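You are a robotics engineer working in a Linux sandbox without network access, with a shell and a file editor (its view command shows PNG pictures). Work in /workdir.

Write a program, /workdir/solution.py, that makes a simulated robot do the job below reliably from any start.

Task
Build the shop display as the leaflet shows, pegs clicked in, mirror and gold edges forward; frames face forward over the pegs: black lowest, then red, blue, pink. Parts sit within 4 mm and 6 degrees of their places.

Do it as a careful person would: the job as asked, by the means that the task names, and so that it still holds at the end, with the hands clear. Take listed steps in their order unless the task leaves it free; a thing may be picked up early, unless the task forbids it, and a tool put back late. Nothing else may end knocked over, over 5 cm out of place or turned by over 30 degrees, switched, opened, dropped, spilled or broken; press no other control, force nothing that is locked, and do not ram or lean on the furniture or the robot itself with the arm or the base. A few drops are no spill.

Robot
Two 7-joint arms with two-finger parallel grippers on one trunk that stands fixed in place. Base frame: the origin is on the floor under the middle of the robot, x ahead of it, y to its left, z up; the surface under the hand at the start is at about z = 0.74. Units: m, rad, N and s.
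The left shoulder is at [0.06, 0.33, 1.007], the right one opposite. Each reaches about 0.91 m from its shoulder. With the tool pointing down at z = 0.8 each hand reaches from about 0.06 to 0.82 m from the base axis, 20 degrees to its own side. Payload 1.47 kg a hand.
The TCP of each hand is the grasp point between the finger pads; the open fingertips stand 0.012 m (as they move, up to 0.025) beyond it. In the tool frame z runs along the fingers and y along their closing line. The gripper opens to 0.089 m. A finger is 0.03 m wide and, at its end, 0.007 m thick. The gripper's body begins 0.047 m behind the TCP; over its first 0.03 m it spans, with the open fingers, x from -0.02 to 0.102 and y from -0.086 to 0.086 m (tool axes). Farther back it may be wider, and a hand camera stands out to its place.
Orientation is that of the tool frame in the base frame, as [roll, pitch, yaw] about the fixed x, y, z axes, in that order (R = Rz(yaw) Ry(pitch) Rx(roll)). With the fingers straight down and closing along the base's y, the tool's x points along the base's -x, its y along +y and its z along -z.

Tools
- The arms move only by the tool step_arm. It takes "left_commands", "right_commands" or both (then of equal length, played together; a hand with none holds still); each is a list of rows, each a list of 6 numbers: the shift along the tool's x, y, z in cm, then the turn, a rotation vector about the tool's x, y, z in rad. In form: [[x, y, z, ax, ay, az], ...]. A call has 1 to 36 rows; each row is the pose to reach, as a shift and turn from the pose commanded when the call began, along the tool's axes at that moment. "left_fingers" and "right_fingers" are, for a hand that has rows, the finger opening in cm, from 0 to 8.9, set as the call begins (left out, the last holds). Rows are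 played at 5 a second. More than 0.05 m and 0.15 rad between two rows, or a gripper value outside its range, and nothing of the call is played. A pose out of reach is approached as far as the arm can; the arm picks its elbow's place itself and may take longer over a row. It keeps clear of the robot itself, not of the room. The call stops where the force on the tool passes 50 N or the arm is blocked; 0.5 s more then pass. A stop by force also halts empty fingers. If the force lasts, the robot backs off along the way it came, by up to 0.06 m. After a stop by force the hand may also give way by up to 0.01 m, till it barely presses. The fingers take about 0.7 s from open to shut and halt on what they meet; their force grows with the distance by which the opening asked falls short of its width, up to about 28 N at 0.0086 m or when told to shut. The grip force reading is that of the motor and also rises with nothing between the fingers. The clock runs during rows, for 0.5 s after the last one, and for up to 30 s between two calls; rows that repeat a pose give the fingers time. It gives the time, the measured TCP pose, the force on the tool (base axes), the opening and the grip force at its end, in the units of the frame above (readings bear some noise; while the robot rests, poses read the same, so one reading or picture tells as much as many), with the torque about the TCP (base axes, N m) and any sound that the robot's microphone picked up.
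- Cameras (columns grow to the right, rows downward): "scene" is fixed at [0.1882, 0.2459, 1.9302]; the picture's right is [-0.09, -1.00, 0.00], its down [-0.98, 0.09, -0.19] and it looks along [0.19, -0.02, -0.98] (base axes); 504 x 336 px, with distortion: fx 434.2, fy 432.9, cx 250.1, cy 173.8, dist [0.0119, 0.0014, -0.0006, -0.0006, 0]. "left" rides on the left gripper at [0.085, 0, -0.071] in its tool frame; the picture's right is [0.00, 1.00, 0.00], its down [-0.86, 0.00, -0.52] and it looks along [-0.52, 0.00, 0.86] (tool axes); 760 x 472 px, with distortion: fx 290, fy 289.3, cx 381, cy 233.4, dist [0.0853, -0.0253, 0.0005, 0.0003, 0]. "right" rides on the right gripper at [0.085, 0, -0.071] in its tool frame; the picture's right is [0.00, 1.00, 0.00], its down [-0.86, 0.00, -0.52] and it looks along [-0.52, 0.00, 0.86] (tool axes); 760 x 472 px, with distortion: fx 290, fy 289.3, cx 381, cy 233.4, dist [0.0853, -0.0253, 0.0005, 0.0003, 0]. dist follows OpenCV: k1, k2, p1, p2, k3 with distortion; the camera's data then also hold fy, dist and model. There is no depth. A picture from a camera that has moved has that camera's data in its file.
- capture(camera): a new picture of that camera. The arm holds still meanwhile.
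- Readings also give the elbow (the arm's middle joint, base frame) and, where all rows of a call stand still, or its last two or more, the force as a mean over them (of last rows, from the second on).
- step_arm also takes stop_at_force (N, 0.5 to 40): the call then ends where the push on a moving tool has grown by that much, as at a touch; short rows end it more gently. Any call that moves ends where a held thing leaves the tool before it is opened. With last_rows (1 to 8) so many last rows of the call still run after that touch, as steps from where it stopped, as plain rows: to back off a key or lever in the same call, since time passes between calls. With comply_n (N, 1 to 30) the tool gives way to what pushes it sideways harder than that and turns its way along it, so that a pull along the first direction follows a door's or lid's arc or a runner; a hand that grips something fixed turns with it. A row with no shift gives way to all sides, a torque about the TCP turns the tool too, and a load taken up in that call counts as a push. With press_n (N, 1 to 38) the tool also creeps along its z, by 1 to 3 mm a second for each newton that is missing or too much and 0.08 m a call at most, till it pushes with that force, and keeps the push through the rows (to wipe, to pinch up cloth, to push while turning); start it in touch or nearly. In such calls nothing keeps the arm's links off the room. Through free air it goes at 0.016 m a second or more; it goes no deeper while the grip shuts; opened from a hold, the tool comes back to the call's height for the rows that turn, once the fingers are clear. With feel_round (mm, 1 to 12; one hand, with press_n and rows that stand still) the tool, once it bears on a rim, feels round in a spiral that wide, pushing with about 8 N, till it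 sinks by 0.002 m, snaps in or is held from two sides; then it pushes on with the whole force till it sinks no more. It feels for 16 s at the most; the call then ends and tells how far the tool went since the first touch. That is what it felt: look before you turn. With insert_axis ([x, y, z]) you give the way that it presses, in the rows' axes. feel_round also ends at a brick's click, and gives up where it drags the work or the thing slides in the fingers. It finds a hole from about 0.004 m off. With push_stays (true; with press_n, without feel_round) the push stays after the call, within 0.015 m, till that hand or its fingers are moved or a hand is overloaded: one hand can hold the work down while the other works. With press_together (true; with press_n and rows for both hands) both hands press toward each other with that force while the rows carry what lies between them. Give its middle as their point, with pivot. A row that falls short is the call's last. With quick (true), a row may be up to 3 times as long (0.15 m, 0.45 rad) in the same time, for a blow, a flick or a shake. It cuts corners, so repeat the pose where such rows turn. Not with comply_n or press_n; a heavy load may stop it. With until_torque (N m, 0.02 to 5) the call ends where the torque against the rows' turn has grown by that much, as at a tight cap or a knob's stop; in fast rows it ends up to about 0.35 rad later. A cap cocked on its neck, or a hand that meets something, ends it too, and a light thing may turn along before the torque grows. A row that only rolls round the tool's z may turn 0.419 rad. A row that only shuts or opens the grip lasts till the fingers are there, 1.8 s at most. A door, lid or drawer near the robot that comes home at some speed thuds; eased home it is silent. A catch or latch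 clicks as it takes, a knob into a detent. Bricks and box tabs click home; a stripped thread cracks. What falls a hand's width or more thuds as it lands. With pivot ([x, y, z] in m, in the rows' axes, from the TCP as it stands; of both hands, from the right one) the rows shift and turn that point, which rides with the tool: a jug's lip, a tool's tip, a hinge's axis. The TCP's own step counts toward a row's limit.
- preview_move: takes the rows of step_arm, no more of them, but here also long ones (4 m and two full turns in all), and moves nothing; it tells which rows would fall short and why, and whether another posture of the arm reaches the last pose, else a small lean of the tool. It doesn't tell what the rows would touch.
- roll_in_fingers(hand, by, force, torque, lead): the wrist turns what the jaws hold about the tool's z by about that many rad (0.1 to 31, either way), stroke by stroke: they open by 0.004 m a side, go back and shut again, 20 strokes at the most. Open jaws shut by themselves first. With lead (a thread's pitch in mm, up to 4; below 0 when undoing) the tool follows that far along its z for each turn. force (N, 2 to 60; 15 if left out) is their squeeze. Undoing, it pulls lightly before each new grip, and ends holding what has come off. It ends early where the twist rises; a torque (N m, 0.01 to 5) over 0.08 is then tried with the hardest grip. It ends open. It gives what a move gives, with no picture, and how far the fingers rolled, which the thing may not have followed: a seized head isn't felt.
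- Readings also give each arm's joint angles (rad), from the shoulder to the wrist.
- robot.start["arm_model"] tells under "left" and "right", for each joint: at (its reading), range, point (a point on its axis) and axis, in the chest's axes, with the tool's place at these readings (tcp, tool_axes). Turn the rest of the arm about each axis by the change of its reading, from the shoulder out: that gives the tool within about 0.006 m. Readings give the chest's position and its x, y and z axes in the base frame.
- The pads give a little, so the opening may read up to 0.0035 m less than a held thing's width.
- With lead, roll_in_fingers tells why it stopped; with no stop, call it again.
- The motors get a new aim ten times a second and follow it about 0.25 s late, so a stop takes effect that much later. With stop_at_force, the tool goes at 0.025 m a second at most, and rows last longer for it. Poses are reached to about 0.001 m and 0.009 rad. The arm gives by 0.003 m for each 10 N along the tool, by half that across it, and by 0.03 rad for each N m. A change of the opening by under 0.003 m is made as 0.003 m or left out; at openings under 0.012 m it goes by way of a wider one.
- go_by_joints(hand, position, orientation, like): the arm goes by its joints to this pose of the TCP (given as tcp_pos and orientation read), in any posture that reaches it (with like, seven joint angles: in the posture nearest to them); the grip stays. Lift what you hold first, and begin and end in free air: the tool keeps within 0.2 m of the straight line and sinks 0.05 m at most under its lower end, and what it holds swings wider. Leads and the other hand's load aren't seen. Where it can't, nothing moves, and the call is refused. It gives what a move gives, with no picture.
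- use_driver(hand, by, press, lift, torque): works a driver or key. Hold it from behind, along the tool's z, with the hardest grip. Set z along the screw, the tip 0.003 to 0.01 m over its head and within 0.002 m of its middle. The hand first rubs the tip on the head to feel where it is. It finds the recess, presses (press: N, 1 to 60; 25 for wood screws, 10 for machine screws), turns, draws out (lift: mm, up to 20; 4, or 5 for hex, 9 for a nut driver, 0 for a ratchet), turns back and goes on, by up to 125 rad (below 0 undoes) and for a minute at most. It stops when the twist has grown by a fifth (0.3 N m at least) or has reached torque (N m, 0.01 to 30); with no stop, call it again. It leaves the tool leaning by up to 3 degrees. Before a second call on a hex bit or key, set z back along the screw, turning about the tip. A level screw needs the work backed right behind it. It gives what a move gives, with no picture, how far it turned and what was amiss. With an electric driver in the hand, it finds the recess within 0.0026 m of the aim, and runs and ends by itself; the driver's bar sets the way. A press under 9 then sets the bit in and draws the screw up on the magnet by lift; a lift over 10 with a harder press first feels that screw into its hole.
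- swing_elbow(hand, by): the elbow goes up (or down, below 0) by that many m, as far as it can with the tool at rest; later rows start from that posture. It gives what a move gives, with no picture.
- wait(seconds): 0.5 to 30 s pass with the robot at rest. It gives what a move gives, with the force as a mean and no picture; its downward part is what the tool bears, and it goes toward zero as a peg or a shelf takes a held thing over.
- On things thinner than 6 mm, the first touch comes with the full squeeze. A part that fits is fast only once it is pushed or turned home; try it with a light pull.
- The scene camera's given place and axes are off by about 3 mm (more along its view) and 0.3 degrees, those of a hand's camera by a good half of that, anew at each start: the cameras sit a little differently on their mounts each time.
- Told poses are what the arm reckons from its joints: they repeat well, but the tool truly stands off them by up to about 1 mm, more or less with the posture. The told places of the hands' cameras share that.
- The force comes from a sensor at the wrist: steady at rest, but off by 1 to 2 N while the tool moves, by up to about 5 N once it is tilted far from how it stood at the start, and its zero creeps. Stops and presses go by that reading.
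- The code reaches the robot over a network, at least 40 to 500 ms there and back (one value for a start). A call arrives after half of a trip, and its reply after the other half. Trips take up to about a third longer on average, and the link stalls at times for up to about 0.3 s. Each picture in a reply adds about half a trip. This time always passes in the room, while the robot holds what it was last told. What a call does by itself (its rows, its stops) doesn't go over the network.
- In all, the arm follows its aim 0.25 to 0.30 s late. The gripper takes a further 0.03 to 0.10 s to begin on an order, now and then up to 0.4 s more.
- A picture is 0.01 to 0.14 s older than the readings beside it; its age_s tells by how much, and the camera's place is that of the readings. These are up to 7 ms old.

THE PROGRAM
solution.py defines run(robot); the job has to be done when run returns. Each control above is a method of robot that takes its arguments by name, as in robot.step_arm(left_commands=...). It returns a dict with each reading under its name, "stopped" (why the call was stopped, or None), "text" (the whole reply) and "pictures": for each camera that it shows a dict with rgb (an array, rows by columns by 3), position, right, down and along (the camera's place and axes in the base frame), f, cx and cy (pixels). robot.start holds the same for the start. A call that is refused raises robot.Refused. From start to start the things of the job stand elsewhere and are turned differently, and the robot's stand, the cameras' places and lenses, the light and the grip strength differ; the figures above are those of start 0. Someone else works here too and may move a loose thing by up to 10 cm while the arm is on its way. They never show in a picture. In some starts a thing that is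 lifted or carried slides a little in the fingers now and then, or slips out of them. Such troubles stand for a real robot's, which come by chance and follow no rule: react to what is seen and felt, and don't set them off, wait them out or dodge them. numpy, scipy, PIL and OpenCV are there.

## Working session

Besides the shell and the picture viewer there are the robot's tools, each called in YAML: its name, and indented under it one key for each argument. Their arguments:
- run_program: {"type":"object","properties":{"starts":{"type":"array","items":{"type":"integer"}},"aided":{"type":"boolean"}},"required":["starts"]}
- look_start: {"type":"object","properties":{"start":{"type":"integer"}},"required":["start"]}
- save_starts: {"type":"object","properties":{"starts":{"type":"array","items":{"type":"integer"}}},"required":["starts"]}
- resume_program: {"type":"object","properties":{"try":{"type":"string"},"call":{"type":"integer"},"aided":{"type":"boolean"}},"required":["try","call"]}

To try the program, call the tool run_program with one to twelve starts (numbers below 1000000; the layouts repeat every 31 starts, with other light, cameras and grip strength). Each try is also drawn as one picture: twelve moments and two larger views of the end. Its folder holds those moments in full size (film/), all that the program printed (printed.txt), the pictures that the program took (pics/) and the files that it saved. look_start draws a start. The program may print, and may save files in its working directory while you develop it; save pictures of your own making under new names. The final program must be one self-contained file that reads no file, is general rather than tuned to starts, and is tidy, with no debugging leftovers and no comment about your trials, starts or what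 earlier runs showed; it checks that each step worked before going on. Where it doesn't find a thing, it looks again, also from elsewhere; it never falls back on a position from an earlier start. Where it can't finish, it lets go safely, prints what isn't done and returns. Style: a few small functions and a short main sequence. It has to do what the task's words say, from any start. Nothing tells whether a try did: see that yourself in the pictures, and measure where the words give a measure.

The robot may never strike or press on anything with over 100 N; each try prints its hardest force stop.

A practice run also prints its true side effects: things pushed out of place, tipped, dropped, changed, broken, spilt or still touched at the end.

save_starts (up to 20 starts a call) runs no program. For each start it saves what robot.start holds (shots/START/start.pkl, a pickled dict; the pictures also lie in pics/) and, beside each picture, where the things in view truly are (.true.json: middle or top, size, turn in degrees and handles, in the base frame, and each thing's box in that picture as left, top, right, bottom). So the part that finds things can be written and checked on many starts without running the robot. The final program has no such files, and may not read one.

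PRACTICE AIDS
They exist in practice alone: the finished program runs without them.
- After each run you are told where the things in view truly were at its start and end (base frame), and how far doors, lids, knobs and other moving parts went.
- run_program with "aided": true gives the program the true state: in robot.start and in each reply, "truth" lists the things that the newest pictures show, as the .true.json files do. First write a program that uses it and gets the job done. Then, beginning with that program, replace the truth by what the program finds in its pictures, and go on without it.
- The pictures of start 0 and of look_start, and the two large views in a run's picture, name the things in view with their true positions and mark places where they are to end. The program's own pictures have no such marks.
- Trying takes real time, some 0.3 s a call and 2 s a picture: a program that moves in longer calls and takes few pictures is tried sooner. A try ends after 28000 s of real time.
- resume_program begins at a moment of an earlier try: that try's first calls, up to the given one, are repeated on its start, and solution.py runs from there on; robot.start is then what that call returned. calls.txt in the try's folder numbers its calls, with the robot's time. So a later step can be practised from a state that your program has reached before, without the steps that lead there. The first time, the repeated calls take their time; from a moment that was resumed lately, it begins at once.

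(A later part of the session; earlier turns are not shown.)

```bash
cd /workdir && cat src/e_bench.py
```

```text
# ---------------------------------------------------------------- keeping track of the bench

BASES = moved(cylinder('white', 112, (0, 1100)), pose([(0.06, 0.33, 0), (0.06, -0.33, 0)])).ravel()
SEEN = 0.3  # The share of its edges from which a thing counts as seen.
STOCK = (  # Things that are looked for together, each with its place in the group (mm).
    [(KINDS['plinth'], (0, 0, 0))],
    [(Kind('mirror rack', MIRROR_RACK), (0, 0, 0)), (KINDS['mirror'], (0, 0, 4)), (KINDS['name plate'], (0, -72, 6))],
    [(Kind('panel rack', PANEL_RACK), (0, 0, 0)), *((KINDS['side panel'], (x, 0, 4)) for x in (-24, 24))],
    [(Kind('rails', RAILS), (0, 0, 0)), *((KINDS['shelf'], (0, 78 * k - 117, 12)) for k in range(4))],
    [(Kind('leaflet', LEAFLET), (0, 0, 0))],
    [(Kind('carton', CARTON), (0, 0, 0))],
    [(Kind('dish', DISH, grasps=[pinches((0, 0, 10), across, -Z, 50, 6) for across in (X, Y)]), (0, 0, 0))])
SINGLES = ['header', *(f'{paint} frame' for paint in FRAMES), *['peg'] * 4]
IN_RACK = {'header': pose((0, 0, TABLE + 6 * MM)), 'peg': pose((0, 0, TABLE + 12 * MM))}


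@functools.cache
def shape_of(*seats):
    return Shape(*(moved(seat.kind.shape.boxes, seat.at) for seat in seats))


class Bench:
    """The arms, the things as they were last seen, and the seats of the display."""

    def __init__(self, robot):
        self.arms = [Arm(robot, side) for side in ('left', 'right')]
        self.seats, self.things, self.outline, self.site = leaflet_seats(), [], None, None

    @property
    def plinth(self):
        return self.seats[0].thing

    @property
    def dish(self):
        return next(thing for thing in self.things if thing.kind.shape is DISH)

    def other(self, arm):
        return self.arms[arm is self.arms[0]]

    def built(self):
        return [seat for seat in self.seats if seat.thing]

    def parts(self):
        return [thing for thing in self.things if any(thing.kind is seat.kind for seat in self.seats[1:])]

    def loose(self, kind=None):
        """The parts that are not in the display yet, of one kind or of all; those in sight and near come first."""
        seated = [seat.thing for seat in self.seats]
        things = [thing for thing in self.parts() if thing not in seated and kind in (None, thing.kind)]
        return sorted(things, key=lambda thing: (thing.lost, thing.pose[0, 3]))

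    def boxes(self, *without):
        return joined(thing.boxes() for thing in self.things if thing not in without and not thing.missing)

    def obstacles(self, arm):
        return joined([TOP, BASES, self.boxes(*(each.held for each in self.arms)), self.other(arm).boxes()])

    def sighted(self, thing):
        """The shape by which a thing is seen, and the boxes of all else. The plinth is seen with what is built on it."""
        if thing is not self.plinth:
            return thing.kind.shape, self.boxes(thing)
        firm = [seat for seat in self.built() if seat.kind.push]
        return shape_of(*firm), self.boxes(*(seat.thing for seat in firm))

    def note(self, thing, where):
        thing.pose, thing.lost, thing.missing = where, False, False
        if thing is self.plinth:
            for seat in self.built():
                seat.thing.pose = where @ seat.at

    def enter(self, seat, thing):
        seat.thing, thing.pose, thing.lost = thing, self.plinth.pose @ seat.at, False

    def look(self, arm):
        other = self.other(arm)
        return arm.view(arm.picture(), arm.pose, [moved(gripper(other.width), other.pose)])

    def move(self, arm, goal, opening=None):
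        """Takes a hand to a pose in free air. Its fingers narrow on the way, but widen only there."""
        change, path = 0 if opening is None else opening - arm.width, arm.route(goal, self.obstacles(arm))
        if path is None:
            raise NoWay(f'the {arm.side} hand found no way')
        if not arm.follow(path, opening if change < -MM else None):
            self.other(arm).heed(arm.robot.wait(seconds=0.5))
            self.other(arm).settle()
            raise NoWay(f'the {arm.side} hand was stopped on its way')
        if change > MM:
            arm.set_fingers(opening)

    def park(self, arm, rises=3):
        """Takes an arm out of the way and puts its posture right. While it finds no way, it rises and straightens."""
        try:
            if not arm.parked():
                self.move(arm, arm.rest())
        except NoWay:
            if not rises:
                raise
            self.move(arm, raised(arm.aim, max(0.05, 1.05 - arm.aim[2, 3])))
            arm.straighten(self.obstacles(arm))
            self.park(arm, rises - 1)
        if arm.astray() > 0.5:
            arm.straighten(self.obstacles(arm))

    def travel(self, arm, goal, opening=None):
        """Moves a hand with the other one out of its way; if need be, from high above the goal or from its place of rest."""
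        other = self.other(arm)
        try:
            if not other.held:
                self.park(other)
        except NoWay:
            self.park(arm)
            self.park(other)
        if arm.astray() > 1:
            arm.straighten(self.obstacles(arm))
        with contextlib.suppress(NoWay):
            return self.move(arm, goal, opening)
        with contextlib.suppress(NoWay):
            self.move(arm, raised(goal, max(0.08, 1.08 - goal[2, 3])), opening)
            arm.straighten(self.obstacles(arm))
            return self.move(arm, goal, opening)
        self.park(arm)
        self.move(arm, goal, opening)


def overview(bench):
    """Views of the whole bench from high above it, by each empty hand; later ones are taken from other places."""
    views, first = [], bench.outline is None
    for arm, inner, outer in zip(bench.arms[::-1], (-0.03, 0.25), (-0.28, 0.55)):
        shots = []
        for x, y, outward in () if arm.held else ((0.42, outer, 0.4), (0.66, outer, 0.65), (0.66, inner, 0.65), (0.42, inner, 0.4)):
            aside = 0 if first else RANDOM.uniform(-0.12, 0.12)
            with contextlib.suppress(NoWay):
                bench.travel(arm, pointing_down(x, y + aside, 1.1, outward), 0.089)
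                shots.append((arm.picture(), arm.pose))
        if first:
            arm.calibrate([picture for picture, _ in shots])
        views += [arm.view(*shot) for shot in shots]
    return views


def levelled(shape, where, rest, level=TABLE):
    """The pose nearest to this one in which a shape rests in this way on a top at this height."""
    up, drop = where[:3, :3] @ rest[2, :3], level - TABLE + (place(rest, shape.centre) - place(where, shape.centre))[2]
    return nudged(where, shape.centre, np.r_[drop * Z, unit(np.cross(up, Z)) * math.acos(min(1, up[2]))])


def untwisted(shape, where):
    """Of the poses that look the same: a shelf's with its top up, a peg's with its y axis up or to the left."""
    if shape is SHELF and where[2, 2] < 0:
        return where @ turn_about(shape.centre, math.pi * Y)
    aim = (Z if abs(where[2, 2]) < 0.9 else Y) @ where[:3, :3]
    return where @ pose(turn=math.atan2(aim[0], aim[1]) * -Z) if shape is PEG else where


def settled(bench, thing, where):
    """The pose in which a thing lies exactly on the top below it, if it nearly does."""
    kind, where, centre = thing.kind, untwisted(thing.kind.shape, where), place(where, thing.kind.shape.centre)
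    level = centre[2] - cast(centre, -Z[None], joined([TOP, bench.boxes(thing, *bench.loose())]))[0][0]
    flat = levelled(kind.shape, where, kind.resting[kind.nearest_rest(where)], max(level, TABLE))
    rise = (place(flat, kind.shape.centre) - centre)[2]
    return flat if offset(flat, where)[1] < 0.15 + 4.5 * MM / kind.shape.size and -10 * MM < rise < 5 * MM else where


def survey(bench, views):
    """Finds all things; those that don't show are marked as lost, to be looked for again."""
    bench.outline = bench_outline(views)

    def search(shape, resting, area):
        play = Play(shape.size / 20, 0.2, MM, 0.004)
        found = find(shape, views, bench.boxes(), resting[None], play, lambda points: within(area, points) > 0.005)
        return replace(found, pose=levelled(shape, found.pose, resting))

    groups = {}
    for enough in (0.6, 0.5, SEEN, -1):
        for group in (group for group in STOCK if group[0][0].name not in groups):
            places = [pose(np.multiply(at, MM)) for _, at in group]
            shape = Shape(*(moved(kind.shape.boxes, at) for (kind, _), at in zip(group, places)))
            found = search(shape, pose(TABLE * Z), bench.outline)
            if found.share * min(1, found.matched / 40) > enough:
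                things = [Thing(kind, found.pose @ at, enough < 0) for (kind, _), at in zip(group, places)]
                groups[group[0][0].name], bench.things = things[0], bench.things + things
    bench.seats[0].thing, rack = groups['plinth'], groups['mirror rack']
    for name in SINGLES:
        thing, area = Thing(KINDS[name], None), cv2.convexHull(corners(rack.boxes())[0, :, :2].astype('f4'))[:, 0]
        found = search(thing.kind.shape, thing.kind.resting[0], bench.outline)
        if name in IN_RACK:
            racked = search(thing.kind.shape, IN_RACK[name], area)
            found = racked if racked.share > SEEN and racked.worth > 0.5 * found.worth else found
        thing.pose, thing.lost = settled(bench, thing, found.pose), found.share < SEEN
        bench.things.append(thing)


def level_play(shape):
    return Play(3 * MM, 6 * MM / shape.size, 0.25 * MM, 0.3 * MM / shape.size)


def track(bench, thing, views, far=0.006, enough=SEEN):
    """Measures a thing again near its last place. It is lost if the views should show it there and don't."""
    shape, others = bench.sighted(thing)
    starts = [settled(bench, thing, thing.pose) if thing is bench.plinth else thing.pose]
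    starts += [turned_round(shape, thing.pose)] * (thing.kind.name in SINGLES)
    found = refit(shape, views, others, starts, level_play(shape), Play(far, (0.028 / shape.size) ** 2 + far, 0, 0))
    if found.share > enough:
        bench.note(thing, untwisted(shape, found.pose))
    elif found.expected > 8 + 100 * shape.size:
        thing.lost = True


def track_held(bench, arm, aside=None):
    """Measures how the held thing sits between the pads, where it may have slid, and gives the views.

    The other hand looks at it from aside as well if that is asked for or, unless it is declined, in doubt.
    """
    thing, views = arm.held, [bench.look(arm)]
    shape, wobble, others, expected = thing.kind.shape, thing.kind.wobble, bench.boxes(thing), arm.pose @ arm.grip
    slack = min(2.5 * MM, shape.size / 20)
    firm, free, roam = (Play(shift, turn, wobble * 0.04, wobble, arm.pose[:3, 1])
                        for shift, turn in ((0.3 * MM, 0.002), (slack, 0.015), (7 * MM, 0.05)))
    stayed, slid = (fit(shape, views, others, expected, play) for play in (firm, free))
    found = slid if slid.share > stayed.share + 0.04 else stayed
    apart, angle = offset(found.pose, expected, shape.centre)
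    doubt = shape is not PEG and (found.share < 1.5 * SEEN or apart > 1.3 * slack or angle > 0.08)
    if aside or aside is None and doubt:
        with contextlib.suppress(Trouble):
            views.append(look_at(bench, place(expected, shape.corners), 0.15 + shape.size / 2, views))
            found = refit(shape, views, others, [expected], replace(free, turn=0.04), roam)
            for roll in (0.2, -0.2, 0.4, -0.4, 0.6, -0.6) if found.share < 1.2 * SEEN and shape is not PEG else ():
                askew = refit(shape, views, others, [expected @ turn_about(shape.centre, roll * X)], replace(free, turn=0.04), roam)
                found = askew if askew.worth > 1.4 * found.worth else found
            bench.park(bench.other(arm))
    if found.share > SEEN:
        thing.pose, arm.grip = found.pose, inverse(arm.pose) @ found.pose
    return views


def look_at(bench, points, distance, earlier):
    """A view of these points from a side that shows them and that the earlier views were not taken from."""
    centre, count, choices = points.mean(0), 300, []
    points = RANDOM.permutation(points)[:24]
    sizes, axes = np.linalg.svd(points - centre)[1:]
    faces = unit(1 / (sizes + MM))[:, None] * axes
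    leans = np.clip(RANDOM.normal(size=(count, 3)) * (0.4, 0.4, 0), -0.75, 0.75)
    turns = pose(turn=leans) @ pose(turn=np.outer(RANDOM.uniform(0, 2 * math.pi, count), Z)) @ pointing_down(0, 0, 0)
    sights = np.outer(distance + 0.14 * RANDOM.random(count) ** 3, unit(Z - 0.15 * Y))
    for arm in (arm for arm in bench.arms if not arm.held):
        other = bench.other(arm)
        obstacles = joined([TOP, BASES, bench.boxes(), *[other.boxes()] * bool(other.held)])
        tools = pose(centre - place(turns @ arm.mount, sights[:, None])[:, 0]) @ turns
        (joints, reached), eyes = arm.chain.solve(tools), place(tools, arm.mount[:3, 3])
        reached &= (clearance(arm.bodies(joints), obstacles) > 0.029) & (tools[:, 0, 3] > 0.24)
        for tool, angles, eye, cost in zip(tools[reached], joints[reached], eyes[reached], strain(joints[reached])):
            way, far = unit(eye - centre), length(eye - centre)
            hidden = cast(eye, points - eye, obstacles)[0] < 1 - 0.025 / far
            hidden = np.mean(hidden | (cast(eye, points - eye, moved(gripper(other.width), other.pose))[0] < bool(other.held)))
            alike = sum(max(0, 0.9 - length(way - unit(view.camera[:3, 3] - centre))) for view in earlier)
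            cost += 0.4 * (np.abs(angles - arm.joints).max() + 3 * arm.parked()) + 3 * far / distance
            choices.append((cost + 6 * hidden + 5 * alike + 2 * abs(way[2] - 0.8) - 4 * length(faces @ way), arm, tool))
    for _, arm, tool in sorted(choices, key=lambda choice: choice[0])[:4]:
        with contextlib.suppress(NoWay):
            bench.travel(arm, tool)
            return bench.look(arm)
    raise Trouble('no place to look from')


def look_round(bench, points, distance, count=2):
    views = []
    for _ in range(count):
        views.append(look_at(bench, points, distance, views))
    return views


def bearers(boxes):
    """The bench and those of these boxes that are wide enough for something to lie on."""
    return joined([TOP, boxes[np.where(np.abs(boxes['pose'][:, 2, :3]) < 0.5, boxes['half'], 1).min(1) > 5 * MM]])


def tumbled(kind, tops):
    """Ways in which a dropped thing may lie on these boxes: flat, or askew against something."""
    count = 600
    askew = RANDOM.random((count, 1)) < 0.4
    poses = pose(turn=RANDOM.normal(size=(count, 3)) * 0.5 * askew) @ RANDOM.choice(np.r_[kind.resting, [np.eye(4)]], count)
    levels = np.where(RANDOM.random(count) < 0.5, TABLE, RANDOM.choice(corners(tops)[..., 2].max(1), count))
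    return pose(np.outer(levels - place(poses, kind.shape.corners)[..., 2].min(1), Z)) @ poses


def face_pairs(shape, where, pairs, views, others):
    """For each view of a flat part's face: how much that is its front, and its colours at those pairs of points that show."""
    for view in views:
        eye = view.camera[:3, 3]
        front = unit(place(where, shape.centre) - eye) @ where[:3, 1]
        points = place(where if front > 0 else turned_round(shape, where), pairs)
        pixels, free = view.project(points)[0], cast(eye, points.reshape(-1, 3) - eye, joined([others, view.robot_boxes]))[0] > 0.98
        shown = (free.reshape(-1, 2) & (sample(view.valid, pixels) > 0)).all(1)
        if abs(front) > 0.3 and shown.mean() > 0.6:
            yield front, sample(view.rgb, pixels)[shown].astype(float)


def right_way_up(kind, where, views, others):
    """The pose of a sign or that pose upside down, whichever has less print on the sign's blank patch."""
    across, up = (grid.ravel() for grid in np.meshgrid(*(np.linspace(*span, 16) * MM for span in kind.blank)))
    patch, over = np.c_[across, np.full_like(up, kind.shape.corners[:, 1].min()), up], turn_about(kind.shape.centre, math.pi * Y)
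    faces = face_pairs(kind.shape, where, np.stack([patch, place(over, patch)], 1), views, others)
    return where @ over if sum(abs(front) * colours.min(2).std(0) @ (1, -1) for front, colours in faces) > 0 else where


def glass_side(where, views, others):
    """The pose of the mirror or that pose turned round, going by whether the rim of the glass shows on the face in view."""
    rim = MIRROR.edges[MIRROR.edges['paint'] == 'glass']
    pairs, against = rim['at'][:, None] + rim['out'][:, None] * np.outer((-3 * MM, 3 * MM), (1, 0, 1)), 0
    for front, colours in face_pairs(MIRROR, where, pairs, views, others):
        contrast = length(colours[:, 0] - colours[:, 1]) / length(colours[:, 1] + 10)
        against += front * (0.055 - min(0.12, np.percentile(contrast, 30)))
    return turned_round(MIRROR, where) if against > 0.01 else where


def measure(bench, thing, guess, views):
    """The fit of a part that may lie anyhow. It is taken to lie flat on something unless the views speak against that."""
    kind, shape, others = thing.kind, thing.kind.shape, bench.boxes(thing)
    play, roam = Play(4 * MM, 8 * MM / shape.size, 6 * MM, 6 * MM / shape.size), Play(6 * MM, (0.028 / shape.size) ** 2, 3 * MM, 0.1)
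    found = refit(shape, views, others, [guess, turned_round(shape, guess)], play, roam)
    where, tops = untwisted(shape, found.pose), bearers(others)
    found.pose = raised(where, max(0, TABLE - place(where, shape.corners)[:, 2].min()))
    for level in corners(tops[clearance(tops[:, None], moved(kind.hull, where)) < 0.008])[..., 2].max(1):
        flat = levelled(shape, where, kind.resting[kind.nearest_rest(where)], level)
        if np.less(offset(flat, where, shape.centre), (0.009, 0.12 + 1.5 * roam.turn)).all():
            flat = refit(shape, views, others, [flat, turned_round(shape, flat)], level_play(shape), replace(roam, lift=0, tilt=0))
            found = replace(flat, pose=untwisted(shape, flat.pose)) if flat.worth > 0.8 * found.worth else found
    if kind.blank:
        found.pose = right_way_up(kind, found.pose, views, others)
    if shape is MIRROR:
        found.pose = glass_side(found.pose, views, others)
    return found


def search_round(bench, thing, views, radius, wrong):
    """The best fit of a lost thing so near its last place, as it stood or else tumbled, but not at the wrong places."""
    (shape, others), last = bench.sighted(thing), thing.centre()
    tops = bearers(others)
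    tops = tops[clearance(tops[:, None], moved(box('grey', 0, 0, 1000), pose(last)), radius) < radius]

    def inside(points):
        gaps = clearance(moved(box('grey', 0, 0, 0), pose(points)), joined([TOP, others]), shape.size / 2)
        apart = length(points[:, None] - np.reshape(wrong, (-1, 3))).min(1, initial=1)
        near = (length((points - last)[:, :2]) < radius) & (within(bench.outline, points) > 0)
        return near & (apart > 0.02) & (gaps > -2 * MM) & (gaps < shape.size / 2.01)

    level, free = Play(shape.size / 20, 0.2, MM, 0.004), Play(shape.size / 20, 0.2, 0.005, 0.3)
    fits = [fit(shape, views, others, thing.pose, level), find(shape, views, others, thing.pose[None], level, inside)]
    if thing is not bench.plinth:
        landed = raised(lowered(thing), 1 - cast(np.r_[last[:2], TABLE + 1], -Z[None], tops)[0][0])
        fits += [refit(shape, views, others, [landed], free, Play(spread, 0.3, 6 * MM, 0.3)) for spread in (0.01, 0.025)]
        fits += [find(shape, views, others, tumbled(thing.kind, tops), free, inside) for _ in range(3)]
        fits += [find(shape, views, others, None, Play(0.02, 0.4, 0.02, 0.4), inside) for _ in range(5)]
    return max(fits, key=lambda found: found.worth * inside(place(found.pose[None], shape.centre))[0])


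def seek(bench, thing):
    """Looks for a lost thing round its last place, then all over the bench, and makes sure of it from nearby."""
    (shape, others), wrong = bench.sighted(thing), []
    for radius in (0.16, 2, 0.3, 2):
        ground = np.r_[thing.centre()[:2], TABLE + 0.02] + SIGNS * (0.05, 0.05, 0)
        views = overview(bench) if radius > 1 else look_round(bench, ground, 0.2 + radius * 0.7)
        for _ in range(2):
            guess = search_round(bench, thing, views, radius, wrong)
            if guess.share < 0.6 * SEEN:
                break
            near = look_round(bench, place(guess.pose, shape.corners), 0.15 + shape.size / 2)
            found = fit(shape, near, others, guess.pose, level_play(shape)) if thing is bench.plinth else measure(bench, thing, guess.pose, near)
            if found.share > 1.2 * SEEN:
                return bench.note(thing, found.pose)
            views = views + near
            wrong += [place(guess.pose, shape.centre)] * bool(found.share < 0.6 * SEEN)
    thing.missing = True
    raise Trouble(f'the {thing.kind.name} is nowhere to be seen')
```

```bash
cd /workdir && cat src/f_plans.py; cat dev/trace.py; cat dev/build.sh
```

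```text
# ---------------------------------------------------------------- choosing hands and grasps

HOVER = 0.05
HANDOVER_COST, ASIDE_COST = 7, 5


@dataclass
class Hold:
    arm: Arm
    grasp: np.void


@dataclass
class Plan:
    """How a thing is picked, and either where it is put aside or how it gets to its seat."""
    cost: float = math.inf
    first: Hold = None
    spot: np.ndarray = None
    twin: np.ndarray = None
    second: Hold = None
    meeting: np.ndarray = None


def way_out(tools):
    """The steepest way up along the pads."""
    return unit(Z - tools[..., 2:3, 1] * tools[..., :3, 1] - 0.02 * tools[..., :3, 2])


def hold_costs(arms, places, grasps, taking, obstacles):
    """By arm, place and grasp: the cost of taking or leaving a part there; infinite where the hand can't."""
    tools = (places[:, None] @ grasps['entry' if taking else 'tool']).reshape(-1, 4, 4)
    hands = moved(grasps['taking' if taking else 'leaving'], places[:, None]).reshape(len(tools), -1)
    lowest = hands['pose'][..., 2, 3] - (np.abs(hands['pose'][..., 2, :3]) * hands['half']).sum(-1)
    live, gaps, ways = np.flatnonzero(lowest.min(1) > TABLE + 0.5 * MM), np.full(len(tools), 6 * MM), way_out(tools)
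    for rise in (0, 0.008, 0.018, 0.032, HOVER):
        if len(live):
            gaps[live] = np.minimum(gaps[live], clearance(moved(hands[live], pose(rise * ways[live])), obstacles, 6 * MM))
            live = live[gaps[live] > 0.5 * MM]
    costs = np.full((len(arms), len(tools)), math.inf)
    for row, arm in zip(costs, arms if len(live) else ()):
        joints, reached = arm.chain.solve(tools[live])
        above, reached_above = arm.chain.solve(pose(HOVER * ways[live]) @ tools[live])
        reached &= reached_above & (np.abs(above - joints).max(1) < 0.8) & (np.abs(above[:, 6]) < arm.chain.high[6] - 0.07)
        reached &= clearance(arm.chain.links(joints), joined([TOP, BASES, obstacles]), MM) > 0
        row[live[reached]] = (np.maximum(strain(joints), strain(above)) + 3 * (1 - gaps[live] / (6 * MM)) ** 2)[reached]
    return costs.reshape(len(arms), len(places), -1) + grasps['cost']


def cheapest(costs, count):
    """The indices of the lowest finite costs."""
    order = np.argsort(costs, axis=None)[:count]
    return list(zip(*np.unravel_index(order[np.isfinite(costs.ravel()[order])], costs.shape)))


class Seating:
    """For each arm and grasp: what it costs to get the held part into its seat, if need be by the other hand."""

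    def __init__(self, bench, seat, site, obstacles):
        self.grasps, twins = seat.kind.grasps, seat.kind.twins
        costs = hold_costs(bench.arms, site @ seat.at @ twins, self.grasps, False, obstacles) + seat.shunned[:, None]
        self.twins, self.direct = twins[costs.argmin(1)], costs.min(1)
        self.costs, self.takers = self.direct.copy(), np.full(self.direct.shape, -1)
        square = np.abs(self.grasps['entry'] - self.grasps['tool']).max((1, 2)) < 1e-6
        for hand, taker in cheapest(np.where(square, self.direct, math.inf), 24):
            gaps = clearance(self.grasps['leaving'], self.grasps['taking'][taker], 6 * MM)
            apart = self.grasps['tool'][:, :3, 2] @ self.grasps['tool'][taker, :3, 2] < 0.4
            costs = HANDOVER_COST + self.direct[hand, taker] + self.grasps['cost'] + 3 * (1 - gaps / (6 * MM)) ** 2
            better = apart & (gaps > 0.9 * MM) & (costs < self.costs[1 - hand])
            self.costs[1 - hand, better], self.takers[1 - hand, better] = costs[better], taker


def meeting_place(bench, thing, first, second):
    """A low pose of the part, over a clear piece of the bench, in which both hands can hold it; or None."""
    count, holds = 400, (first, second)
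    backs = [-hold.grasp['tool'][:3, 2] for hold in holds]
    across = unit(backs[0] - backs[1]) * first.arm.sign
    up = unit(np.cross(np.cross(across, backs[0] + backs[1] + 0.01 * first.grasp['tool'][:3, 0]), across))
    upright = inverse(pose_of(np.cross(across, up), across, up, thing.kind.shape.centre))
    places = pose(RANDOM.uniform((0.33, -0.25, 0.79), (0.62, 0.25, 1.08), (count, 3)), RANDOM.normal(size=(count, 3)) * 0.35) @ upright
    obstacles, centres = joined([TOP, bench.boxes(thing), BASES]), place(places, thing.kind.shape.centre)
    below = moved(box('grey', 50, 50, (0, 100)), pose(centres * (1, 1, 0) + TABLE * Z))
    costs = 12 * centres[:, 2] - 30 * clearance(below, obstacles[1:], 0.06) + 30 * np.maximum(0, 0.15 - within(bench.outline, centres))
    costs[clearance(moved(thing.kind.shape.boxes, places), obstacles) < 0.025] = math.inf
    links = []
    for hold in holds:
        tools = places @ hold.grasp['tool']
        for back in (HOVER, 0):
            joints, reached = hold.arm.chain.solve(tools @ pose(-back * Z))
            bodies = np.hstack([moved(hold.grasp['taking'], pose(-back * tools[:, :3, 2]) @ places), hold.arm.chain.links(joints)])
            costs += np.where(reached & (clearance(bodies, obstacles) > 0.025), strain(joints, 1) / 2, math.inf)
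        links.append(hold.arm.chain.links(joints, 0))
    return next((places[k] for k, in cheapest(costs, 30) if clearance(links[0][[k]], links[1][k])[0] > 0.02), None)


def plan_seating(bench, thing, picks, seating):
    for hand, grasp in cheapest(picks + seating.costs, 4):
        first, taker = Hold(bench.arms[hand], seating.grasps[grasp]), seating.takers[hand, grasp]
        plan = Plan((picks + seating.costs)[hand, grasp], first, twin=seating.twins[hand, grasp])
        if taker >= 0:
            plan.second, plan.twin = Hold(bench.arms[1 - hand], seating.grasps[taker]), seating.twins[1 - hand, taker]
            plan.meeting = meeting_place(bench, thing, first, plan.second)
        if taker < 0 or plan.meeting is not None:
            return plan
    return Plan()


def free_spots(bench, thing, resting, obstacles, count):
    """Poses like the resting one on clear pieces of the bench, away from its edge."""
    hull, tries = thing.kind.hull, 25 * count
    at = RANDOM.uniform(np.r_[bench.outline.min(0), 0], (0.78, bench.outline[:, 1].max(), 0), (tries, 3))
    spots = pose(at, np.outer(RANDOM.uniform(0, 2 * math.pi, tries), Z)) @ pose(-resting[:3, 3] * (1, 1, 0)) @ resting
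    spots = spots[within(bench.outline, place(spots, corners(hull)[0])).min(1) > 0.035]
    return spots[clearance(moved(hull, spots), obstacles) > 0.025][:count]


def plan_resting(bench, thing, picks, seating, later, resting):
    now, grasps = bench.boxes(thing), thing.kind.grasps
    firsts = np.unique([grasp for row in picks for grasp, in cheapest(row, 8)])
    spots = free_spots(bench, thing, resting, joined([now, later]), 160)
    if not len(firsts) or not len(spots):
        return Plan()
    puts = hold_costs(bench.arms, spots, grasps[firsts], False, now) + picks[:, None, firsts]
    keep = [k for k, in cheapest(puts.min((0, 2)) + 3 * RANDOM.random(len(spots)), 70)]
    from_above = grasps['entry'][:, :3, 2] @ resting[2, :3] < -0.2
    seconds = np.unique([grasp for row in seating.costs for grasp, in cheapest(np.where(from_above, row, math.inf), 14)])
    if not keep or not len(seconds):
        return Plan()
    onward = (hold_costs(bench.arms, spots[keep], grasps[seconds], True, later) + seating.costs[:, None, seconds]).min((0, 2))
    edge = 20 * np.maximum(0, 0.12 - within(bench.outline, spots[keep, :3, 3]))
    costs = ASIDE_COST + puts[:, keep] + (onward + edge + length((spots[keep] - thing.pose)[:, :2, 3]))[:, None]
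    for hand, spot, grasp in cheapest(costs, 1):
        return Plan(costs[hand, spot, grasp], Hold(bench.arms[hand], grasps[firsts[grasp]]), spots[keep[spot]])
    return Plan()


def plan_aside(bench, thing, picks, seating, later):
    """Puts a thing where it can be taken to its seat from, with the later obstacles round it."""
    rests = thing.kind.resting[list({0, thing.kind.nearest_rest(thing.pose)})]
    return min((plan_resting(bench, thing, picks, seating, later, resting) for resting in rests), key=lambda plan: plan.cost)


def pick_costs(bench, thing, obstacles):
    return hold_costs(bench.arms, thing.pose[None], thing.kind.grasps, True, obstacles)[:, 0] + thing.shunned


def best_plan(bench, thing, seating):
    obstacles = bench.boxes(thing)
    picks = pick_costs(bench, thing, obstacles)
    plan = plan_seating(bench, thing, picks, seating)
    if plan.cost > picks.min() + ASIDE_COST + seating.costs.min() + 2:
        plan = min(plan, plan_aside(bench, thing, picks, seating, obstacles), key=lambda each: each.cost)
    return plan


def display_before(bench, seat, site):
    """The boxes of all that will stand in the display when this seat's turn comes."""
    return joined(moved(each.kind.shape.boxes, site @ each.at) for each in bench.seats[:bench.seats.index(seat)])


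def reach_costs(bench, sites):
    """For each pose of the plinth: how much harder than need be the seats above the side panels are to reach."""
    costs, fixtures = np.zeros(len(sites)), bench.boxes(bench.plinth, *bench.parts())
    for seat in bench.seats[:2:-1]:
        grasps, live = seat.kind.grasps, np.isfinite(costs)
        grasps = grasps[clearance(moved(grasps['leaving'], seat.at), display_before(bench, seat, np.eye(4)), MM) > 0.5 * MM]
        grasps = grasps[np.argsort(grasps['cost'])[:60]]
        if live.any():
            costs[live] += hold_costs(bench.arms, sites[live] @ seat.at, grasps, False, fixtures).min((0, 2)) - grasps['cost'][0]
    return costs


def swept_plinth(bench, site):
    """The room that the plinth needs on its way to a site."""
    return moved(bench.plinth.kind.hull, straight(bench.plinth.pose, site, 0.025)).ravel()


def dish_spots(bench):
    """Where the dish is, and then the clear spots to which it could be slid with its ball, which rolls, still in its place."""
    steps = [(0.029 * math.cos(way), 0.029 * math.sin(way), 0, 0, 0, turn) for way in np.arange(0, 6.2, 0.2) for turn in (0, 0.25, -0.25)]
    spots = nudged(bench.dish.origin, np.zeros(3), np.array(steps))
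    clear = clearance(moved(DISH.boxes, spots), bench.boxes(bench.dish)) > 6 * MM
    return np.r_[[bench.dish.pose], spots[clear & (within(bench.outline, place(spots, DISH.corners)).min(1) > 0.01)]]


def choose_site(bench, tries=5):
    """Where to build: None for where the plinth stands, or a nearer place if some seats are hard to reach from there."""
    here, count = settled(bench, bench.plinth, bench.plinth.pose), 2000
    stay = reach_costs(bench, here[None])[0]
    if stay < 5:
        return None
    steps = RANDOM.uniform((-0.22, -0.08, 0, 0, 0, -0.35), (0, 0.08, 0, 0, 0, 0.35), (count, 6)) * RANDOM.random((count, 1)) ** 0.5
    if bench.site is not None:
        steps[0] = np.r_[(bench.site - here)[:3, 3], turn_of(bench.site @ inverse(here))]
    ways = nudged(here, np.zeros(3), steps[:, None] * np.linspace(0.2, 1, 5)[:, None])
    sweeps, hull = moved(bench.plinth.kind.hull, ways)[..., 0], corners(bench.plinth.kind.hull)[0]
    free = clearance(sweeps, bench.boxes(bench.plinth, bench.dish, *bench.parts())) > 6 * MM
    free &= within(bench.outline, place(ways[:, -1], hull)).min(1) > 0.02
    order = np.argsort((steps[:, 0] + 0.08 * RANDOM.random(count)) - (np.arange(count) == 0))
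    for spots, gain in (([bench.dish.pose], 3), (dish_spots(bench), 12)):
        room = np.max([clearance(sweeps, moved(DISH.boxes, spot)) for spot in spots], 0)
        picked = order[(free & (room > 6 * MM))[order]][:400:5]
        if len(picked):
            crowd = sum(clearance(sweeps[picked], thing.boxes()) < 0.012 for thing in bench.loose() if not thing.lost)
            costs = reach_costs(bench, ways[picked, -1]) + 20 * length(steps[picked, :3]) + 12 * np.abs(steps[picked, 5]) + 2 * crowd
            if costs.min() + gain < stay:
                return ways[picked[costs.argmin()], -1]
    return choose_site(bench, tries - 1) if math.isinf(stay) and tries else None


# ================================================================ DEV TRACE (not part of the final program)
import pickle, time, traceback
_T = dict(call=0, clock=0.0, depth=0, truth=[], vis=0, cpu=time.process_time())
_LOG, _EV = open('log.txt', 'w', buffering=1), open('events.pkl', 'wb')
def _f(v, k=1000, d=1): return '(' + ' '.join(f'{x * k:.{d}f}' for x in np.ravel(v)) + ')'
def _log(s): _LOG.write(f"{_T['clock']:6.0f} #{_T['call']:<4d}" + ' ' * _T['depth'] + s + '\n')
_NAMES = {'plinth': 'plinth', 'side panel': 'side panel', 'shelf': 'shelf', 'peg': 'peg', 'mirror': 'mirror panel', 'header': 'header', 'name plate': 'name plate'}
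def _truth(thing):
    key = 'frame' if 'frame' in thing.kind.name else _NAMES.get(thing.kind.name)
    c = [t for t in _T['truth'] if key and key in t.get('name', '') and 'centre' in t]
    if not c or thing.pose is None: return ''
    mine = place(thing.pose, np.array([0, 2.5, 23.3]) * MM) if key == 'frame' else thing.centre()
    t = min(c, key=lambda t: length(mine - t['centre']))
    return f" | est-true {_f(mine - t['centre'])} yaw {t.get('yaw')} tilt {t.get('tilt')}"
def _where(T):
    return f"{_f(T[:3, 3], d=0)} yaw {math.degrees(math.atan2(T[1, 0], T[0, 0])):.1f} tilt {math.degrees(math.acos(np.clip(T[2, 2], -1, 1))):.1f}"
def _show(a):
    if isinstance(a, Thing): return a.kind.name + '@' + ('?' if a.pose is None else _f(a.centre(), d=0))
    if isinstance(a, Seat): return f'seat {a.kind.name} {_f(a.at[:3, 3], d=0)}'
    if isinstance(a, Arm): return a.side
    if isinstance(a, Kind): return a.name
    if isinstance(a, Hold): return f"{a.arm.side} grasp at{_f(a.grasp['at'], d=0)} z{_f(a.grasp['entry'][:3, 2], 1, 2)} x{_f(a.grasp['entry'][:3, 0], 1, 2)} w{a.grasp['width'] * 1000:.0f}" + ' lean' * bool(np.abs(a.grasp['entry'] - a.grasp['tool']).max() > 1e-6)
    if isinstance(a, Plan): return f'plan {a.cost:.1f} ' + ' > '.join(_show(h) for h in (a.first, a.second) if h) + ('' if a.spot is None else ' spot ' + _where(a.spot))
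    if isinstance(a, np.ndarray) and a.shape == (4, 4): return _where(a)
    if isinstance(a, (float, int, bool, np.bool_)): return f'{a:.3g}'
    return ''
def _state(bench): return [(t.kind.name, t.pose, t.lost, t.fallen, next((k for k, s in enumerate(bench.seats) if s.thing is t), None)) for t in bench.things]
def _wrap(name, owner=None):
    f = getattr(owner, name) if owner else globals()[name]
    def g(*a, **k):
        _log(name + ' ' + ' '.join(filter(None, map(_show, a)))); _T['depth'] += 1; t0 = time.process_time()
        if name in ('bring', 'prepare', 'seek', 'inspect'):
            b = a[0]; pickle.dump(dict(kind='state', name=name, call=_T['call'], things=_state(b), outline=b.outline, arms=[(x.aim, x.joints, x.width, x.mount, x.gain) for x in b.arms]), _EV)
        try:
            r = f(*a, **k)
            extra = ''
            if name == 'track': extra = _where(a[1].pose) + _truth(a[1])
            if name == 'track_held': extra = _where(a[1].held.pose) + _truth(a[1].held)
            if name == 'sits_right': extra = _where(a[2].pose) + _truth(a[2])
            if name in ('measure', 'search_round'): extra = f'{r.share:.2f} ' + _where(r.pose) + _truth(Thing(a[1].kind, r.pose))
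            if name == 'survey':
                for t in a[0].things: _log(f'  {t.kind.name} {_where(t.pose)} {"LOST" * bool(t.lost)}')
            if name in ('best_plan', 'choose_site', 'plan_aside'): extra = f'cpu {time.process_time() - t0:.1f}'
            if _show(r) or extra: _log('= ' + _show(r) + ' ' + extra)
            return r
        except Trouble as e:
            if not getattr(e, 'told', 0): _log('TROUBLE ' + str(e)); e.told = 1
            raise
        finally: _T['depth'] -= 1
    setattr(owner, name, g) if owner else globals().__setitem__(name, g)
for _n in _WRAP.split():
    if _n in globals(): _wrap(_n)
_wrap('straighten', Arm); _wrap('move', Bench); _wrap('feel_round', Arm); _wrap('bear', Arm); _wrap('park', Bench)
_misfit = misfit
def misfit(thing, where):
    r = _misfit(thing, where); k = offset(thing.pose, where @ thing.kind.twins, thing.kind.shape.centre)[1].argmin(); d = inverse(where) @ thing.pose @ inverse(thing.kind.twins[k])
    _log(f'misfit {r:.2f} {_f(place(d, thing.kind.shape.centre) - thing.kind.shape.centre)} {_f(turn_of(d), 57.3)}'); return r
_vinit = View.__init__
def _view(self, picture, *a): _vinit(self, picture, *a); self.file = picture.get('file')
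View.__init__ = _view
_shape_of, _SHAPES = shape_of, {}
def shape_of(*seats):
    r = _shape_of(*seats); _SHAPES[id(r)] = [next(k for k, s in enumerate(leaflet_seats()) if s.kind is seat.kind and np.allclose(s.at, seat.at)) for seat in seats]; return r
def _names(shape): return _SHAPES.get(id(shape)) or next((k.name for k in KINDS.values() if k.shape is shape), '')
def _vision(name):
    f = globals()[name]
    def g(shape, views, others, *a, **k):
        _T['vis'] += 1; t0 = time.process_time()
        try: r = f(shape, views, others, *a, **k)
        finally: _T['vis'] -= 1
        if not _T['vis']:
            s = a[0] if name == 'fit' else None if name == 'find' else a[0][0]
            _log(f'{name} share {r.share:.2f} of {r.expected}' + ('' if name == 'find' else f' moved {_f(place(r.pose, shape.centre) - place(s, shape.centre))} {_f(turn_of(r.pose @ inverse(s)), 57.3)}') + f' cpu {time.process_time() - t0:.1f}')
            pickle.dump(dict(kind=name, call=_T['call'], names=_names(shape), boxes=shape.boxes, views=[(v.file, v.camera, v.robot_boxes, v.gain) for v in views], others=others,
                             args=[vars(x) if isinstance(x, Play) else None if callable(x) else x for x in a], result=vars(r), truth=_T['truth']), _EV); _EV.flush()
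        return r
    globals()[name] = g
for _n in ('fit', 'refit', 'find'): _vision(_n)
class _Enough(BaseException): pass
class _Skip(Exception): pass
_fill, _attempt = fill, attempt
def attempt(step, bench, *a):
    if _T.get('seat', 0) >= 3 and step is bring: raise _Skip
    if _T.get('all', 0) >= 9: raise _Enough
    def counted(*a):
        try: step(*a)
        except Trouble as e:
            if not any(w in str(e) for w in ('not where it was', 'slipped', 'no room', 'get at the shelf')): _T['seat'] = _T.get('seat', 0) + 1; _T['all'] = _T.get('all', 0) + 1
            raise
    _attempt(counted, bench, *a)
def fill(bench, seat):
    _T['seat'] = 0; _T['index'] = bench.seats.index(seat)
    if _ONLY and _T['index'] not in _ONLY: return
    if all(s.thing or s.kind.shape is PEG for s in seat.on) and not (seat.kind.shape is PEG and _T.get('nopeg')):
        try: _fill(bench, seat)
        except (Trouble, _Skip) as e: print('GAVE UP', seat.kind.name); _log('GAVE UP ' + seat.kind.name); _T['nopeg'] = _T.get('nopeg') or seat.kind.shape is PEG
    _T['seat'] = 0
_follow, _DICE = Arm.follow, np.random.default_rng()
def _dropping(arm, path, opening):
    if arm.held and _T.get('index') in _DROPS and len(path) > 7 and arm.held.kind is leaflet_seats()[_T['index']].kind:
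        _DROPS.remove(_T['index']); _follow(arm, path[:max(2, int(len(path) * _DICE.uniform(0.1, 0.95)))], opening)
        _log('FORCED DROP ' + _where(arm.held.pose)); thing, arm.held = arm.held, None; arm.set_fingers(arm.width + 0.02); arm.robot.wait(seconds=1)
        thing.fallen, thing.lost, thing.pose = True, True, lowered(thing); arm.set_fingers(0.03)
        raise Trouble(f'the {thing.kind.name} slipped out of the fingers')
    return _follow(arm, path, opening)
Arm.follow = _dropping
_inspect = inspect
def inspect(bench):
    if all(s.thing for s in bench.seats): _inspect(bench)
class _Robot:
    def __init__(self, robot): self._r = robot
    def __getattr__(self, name):
        f = getattr(self._r, name)
        if name in ('start', 'Refused'): return f
        def g(**k):
            if _T['clock'] > _LIMIT: raise _Enough
            r = f(**k); _T['call'] += 1; _T['clock'] = r.get('clock', _T['clock'])
            if name == 'capture':
                r['pictures'][k['camera']]['file'] = f"{_T['call']:03d}_{k['camera']}"; _T['truth'] = r.get('truth') or []; _log('picture ' + k['camera'])
            else:
                s = k.get('hand') or ('left' if 'left_commands' in k else 'right')
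                opt = ' '.join(f'{a.split("_")[-1] if "fing" in a else a}={np.round(b, 1)}' for a, b in k.items() if 'commands' not in a and a not in ('insert_axis', 'hand', 'position', 'orientation', 'like'))
                heard = ' '.join(l for l in r['text'].split('\n') if "reach" in l or l.split(":")[0] not in r or l.startswith('stopped') and r['stopped'])
                _log(f"{name[:4]} {s[0]} n={len(k.get(s + '_commands', ()))} {opt} -> {_f(r[s + '_tcp_pos'])} F{_f(r[s + '_force'], 1)}{' M' + _f(r[s + '_moment'], 1, 2) if r['stopped'] else ''}{' SNAP' * ('snap' in r['text'])} w{r[s + '_gripper_width'] * 1000:.1f} {heard[:230]}" + (' q' + _f(r[s + '_joint angles'], 1, 2) if len(k.get(s + '_commands', ())) > 6 and 'stop_at_force' not in k else ''))
            return r
        return g
_run = run
def run(robot):
    try: _run(_Robot(robot))
    except _Enough: print('time limit')
    except Exception: _log(traceback.format_exc()); print(traceback.format_exc()[-400:])
    print(f"clock {_T['clock']:.0f} calls {_T['call']} cpu {time.process_time() - _T['cpu']:.0f}")
#!/bin/bash
# build.sh [limit]  -> dev build ; build.sh final -> final build
cd /workdir
if [ "$1" = final ]; then cat src/*.py > solution.py; else
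{ cat src/*.py; echo; echo "_LIMIT, _ONLY, _DROPS = ${1:-2500}, [$2], [$3]"; echo "_WRAP = '$(cat dev/wrap.txt)'"; cat dev/trace.py; } > solution.py; fi
python -m py_compile solution.py && wc -l solution.py
```

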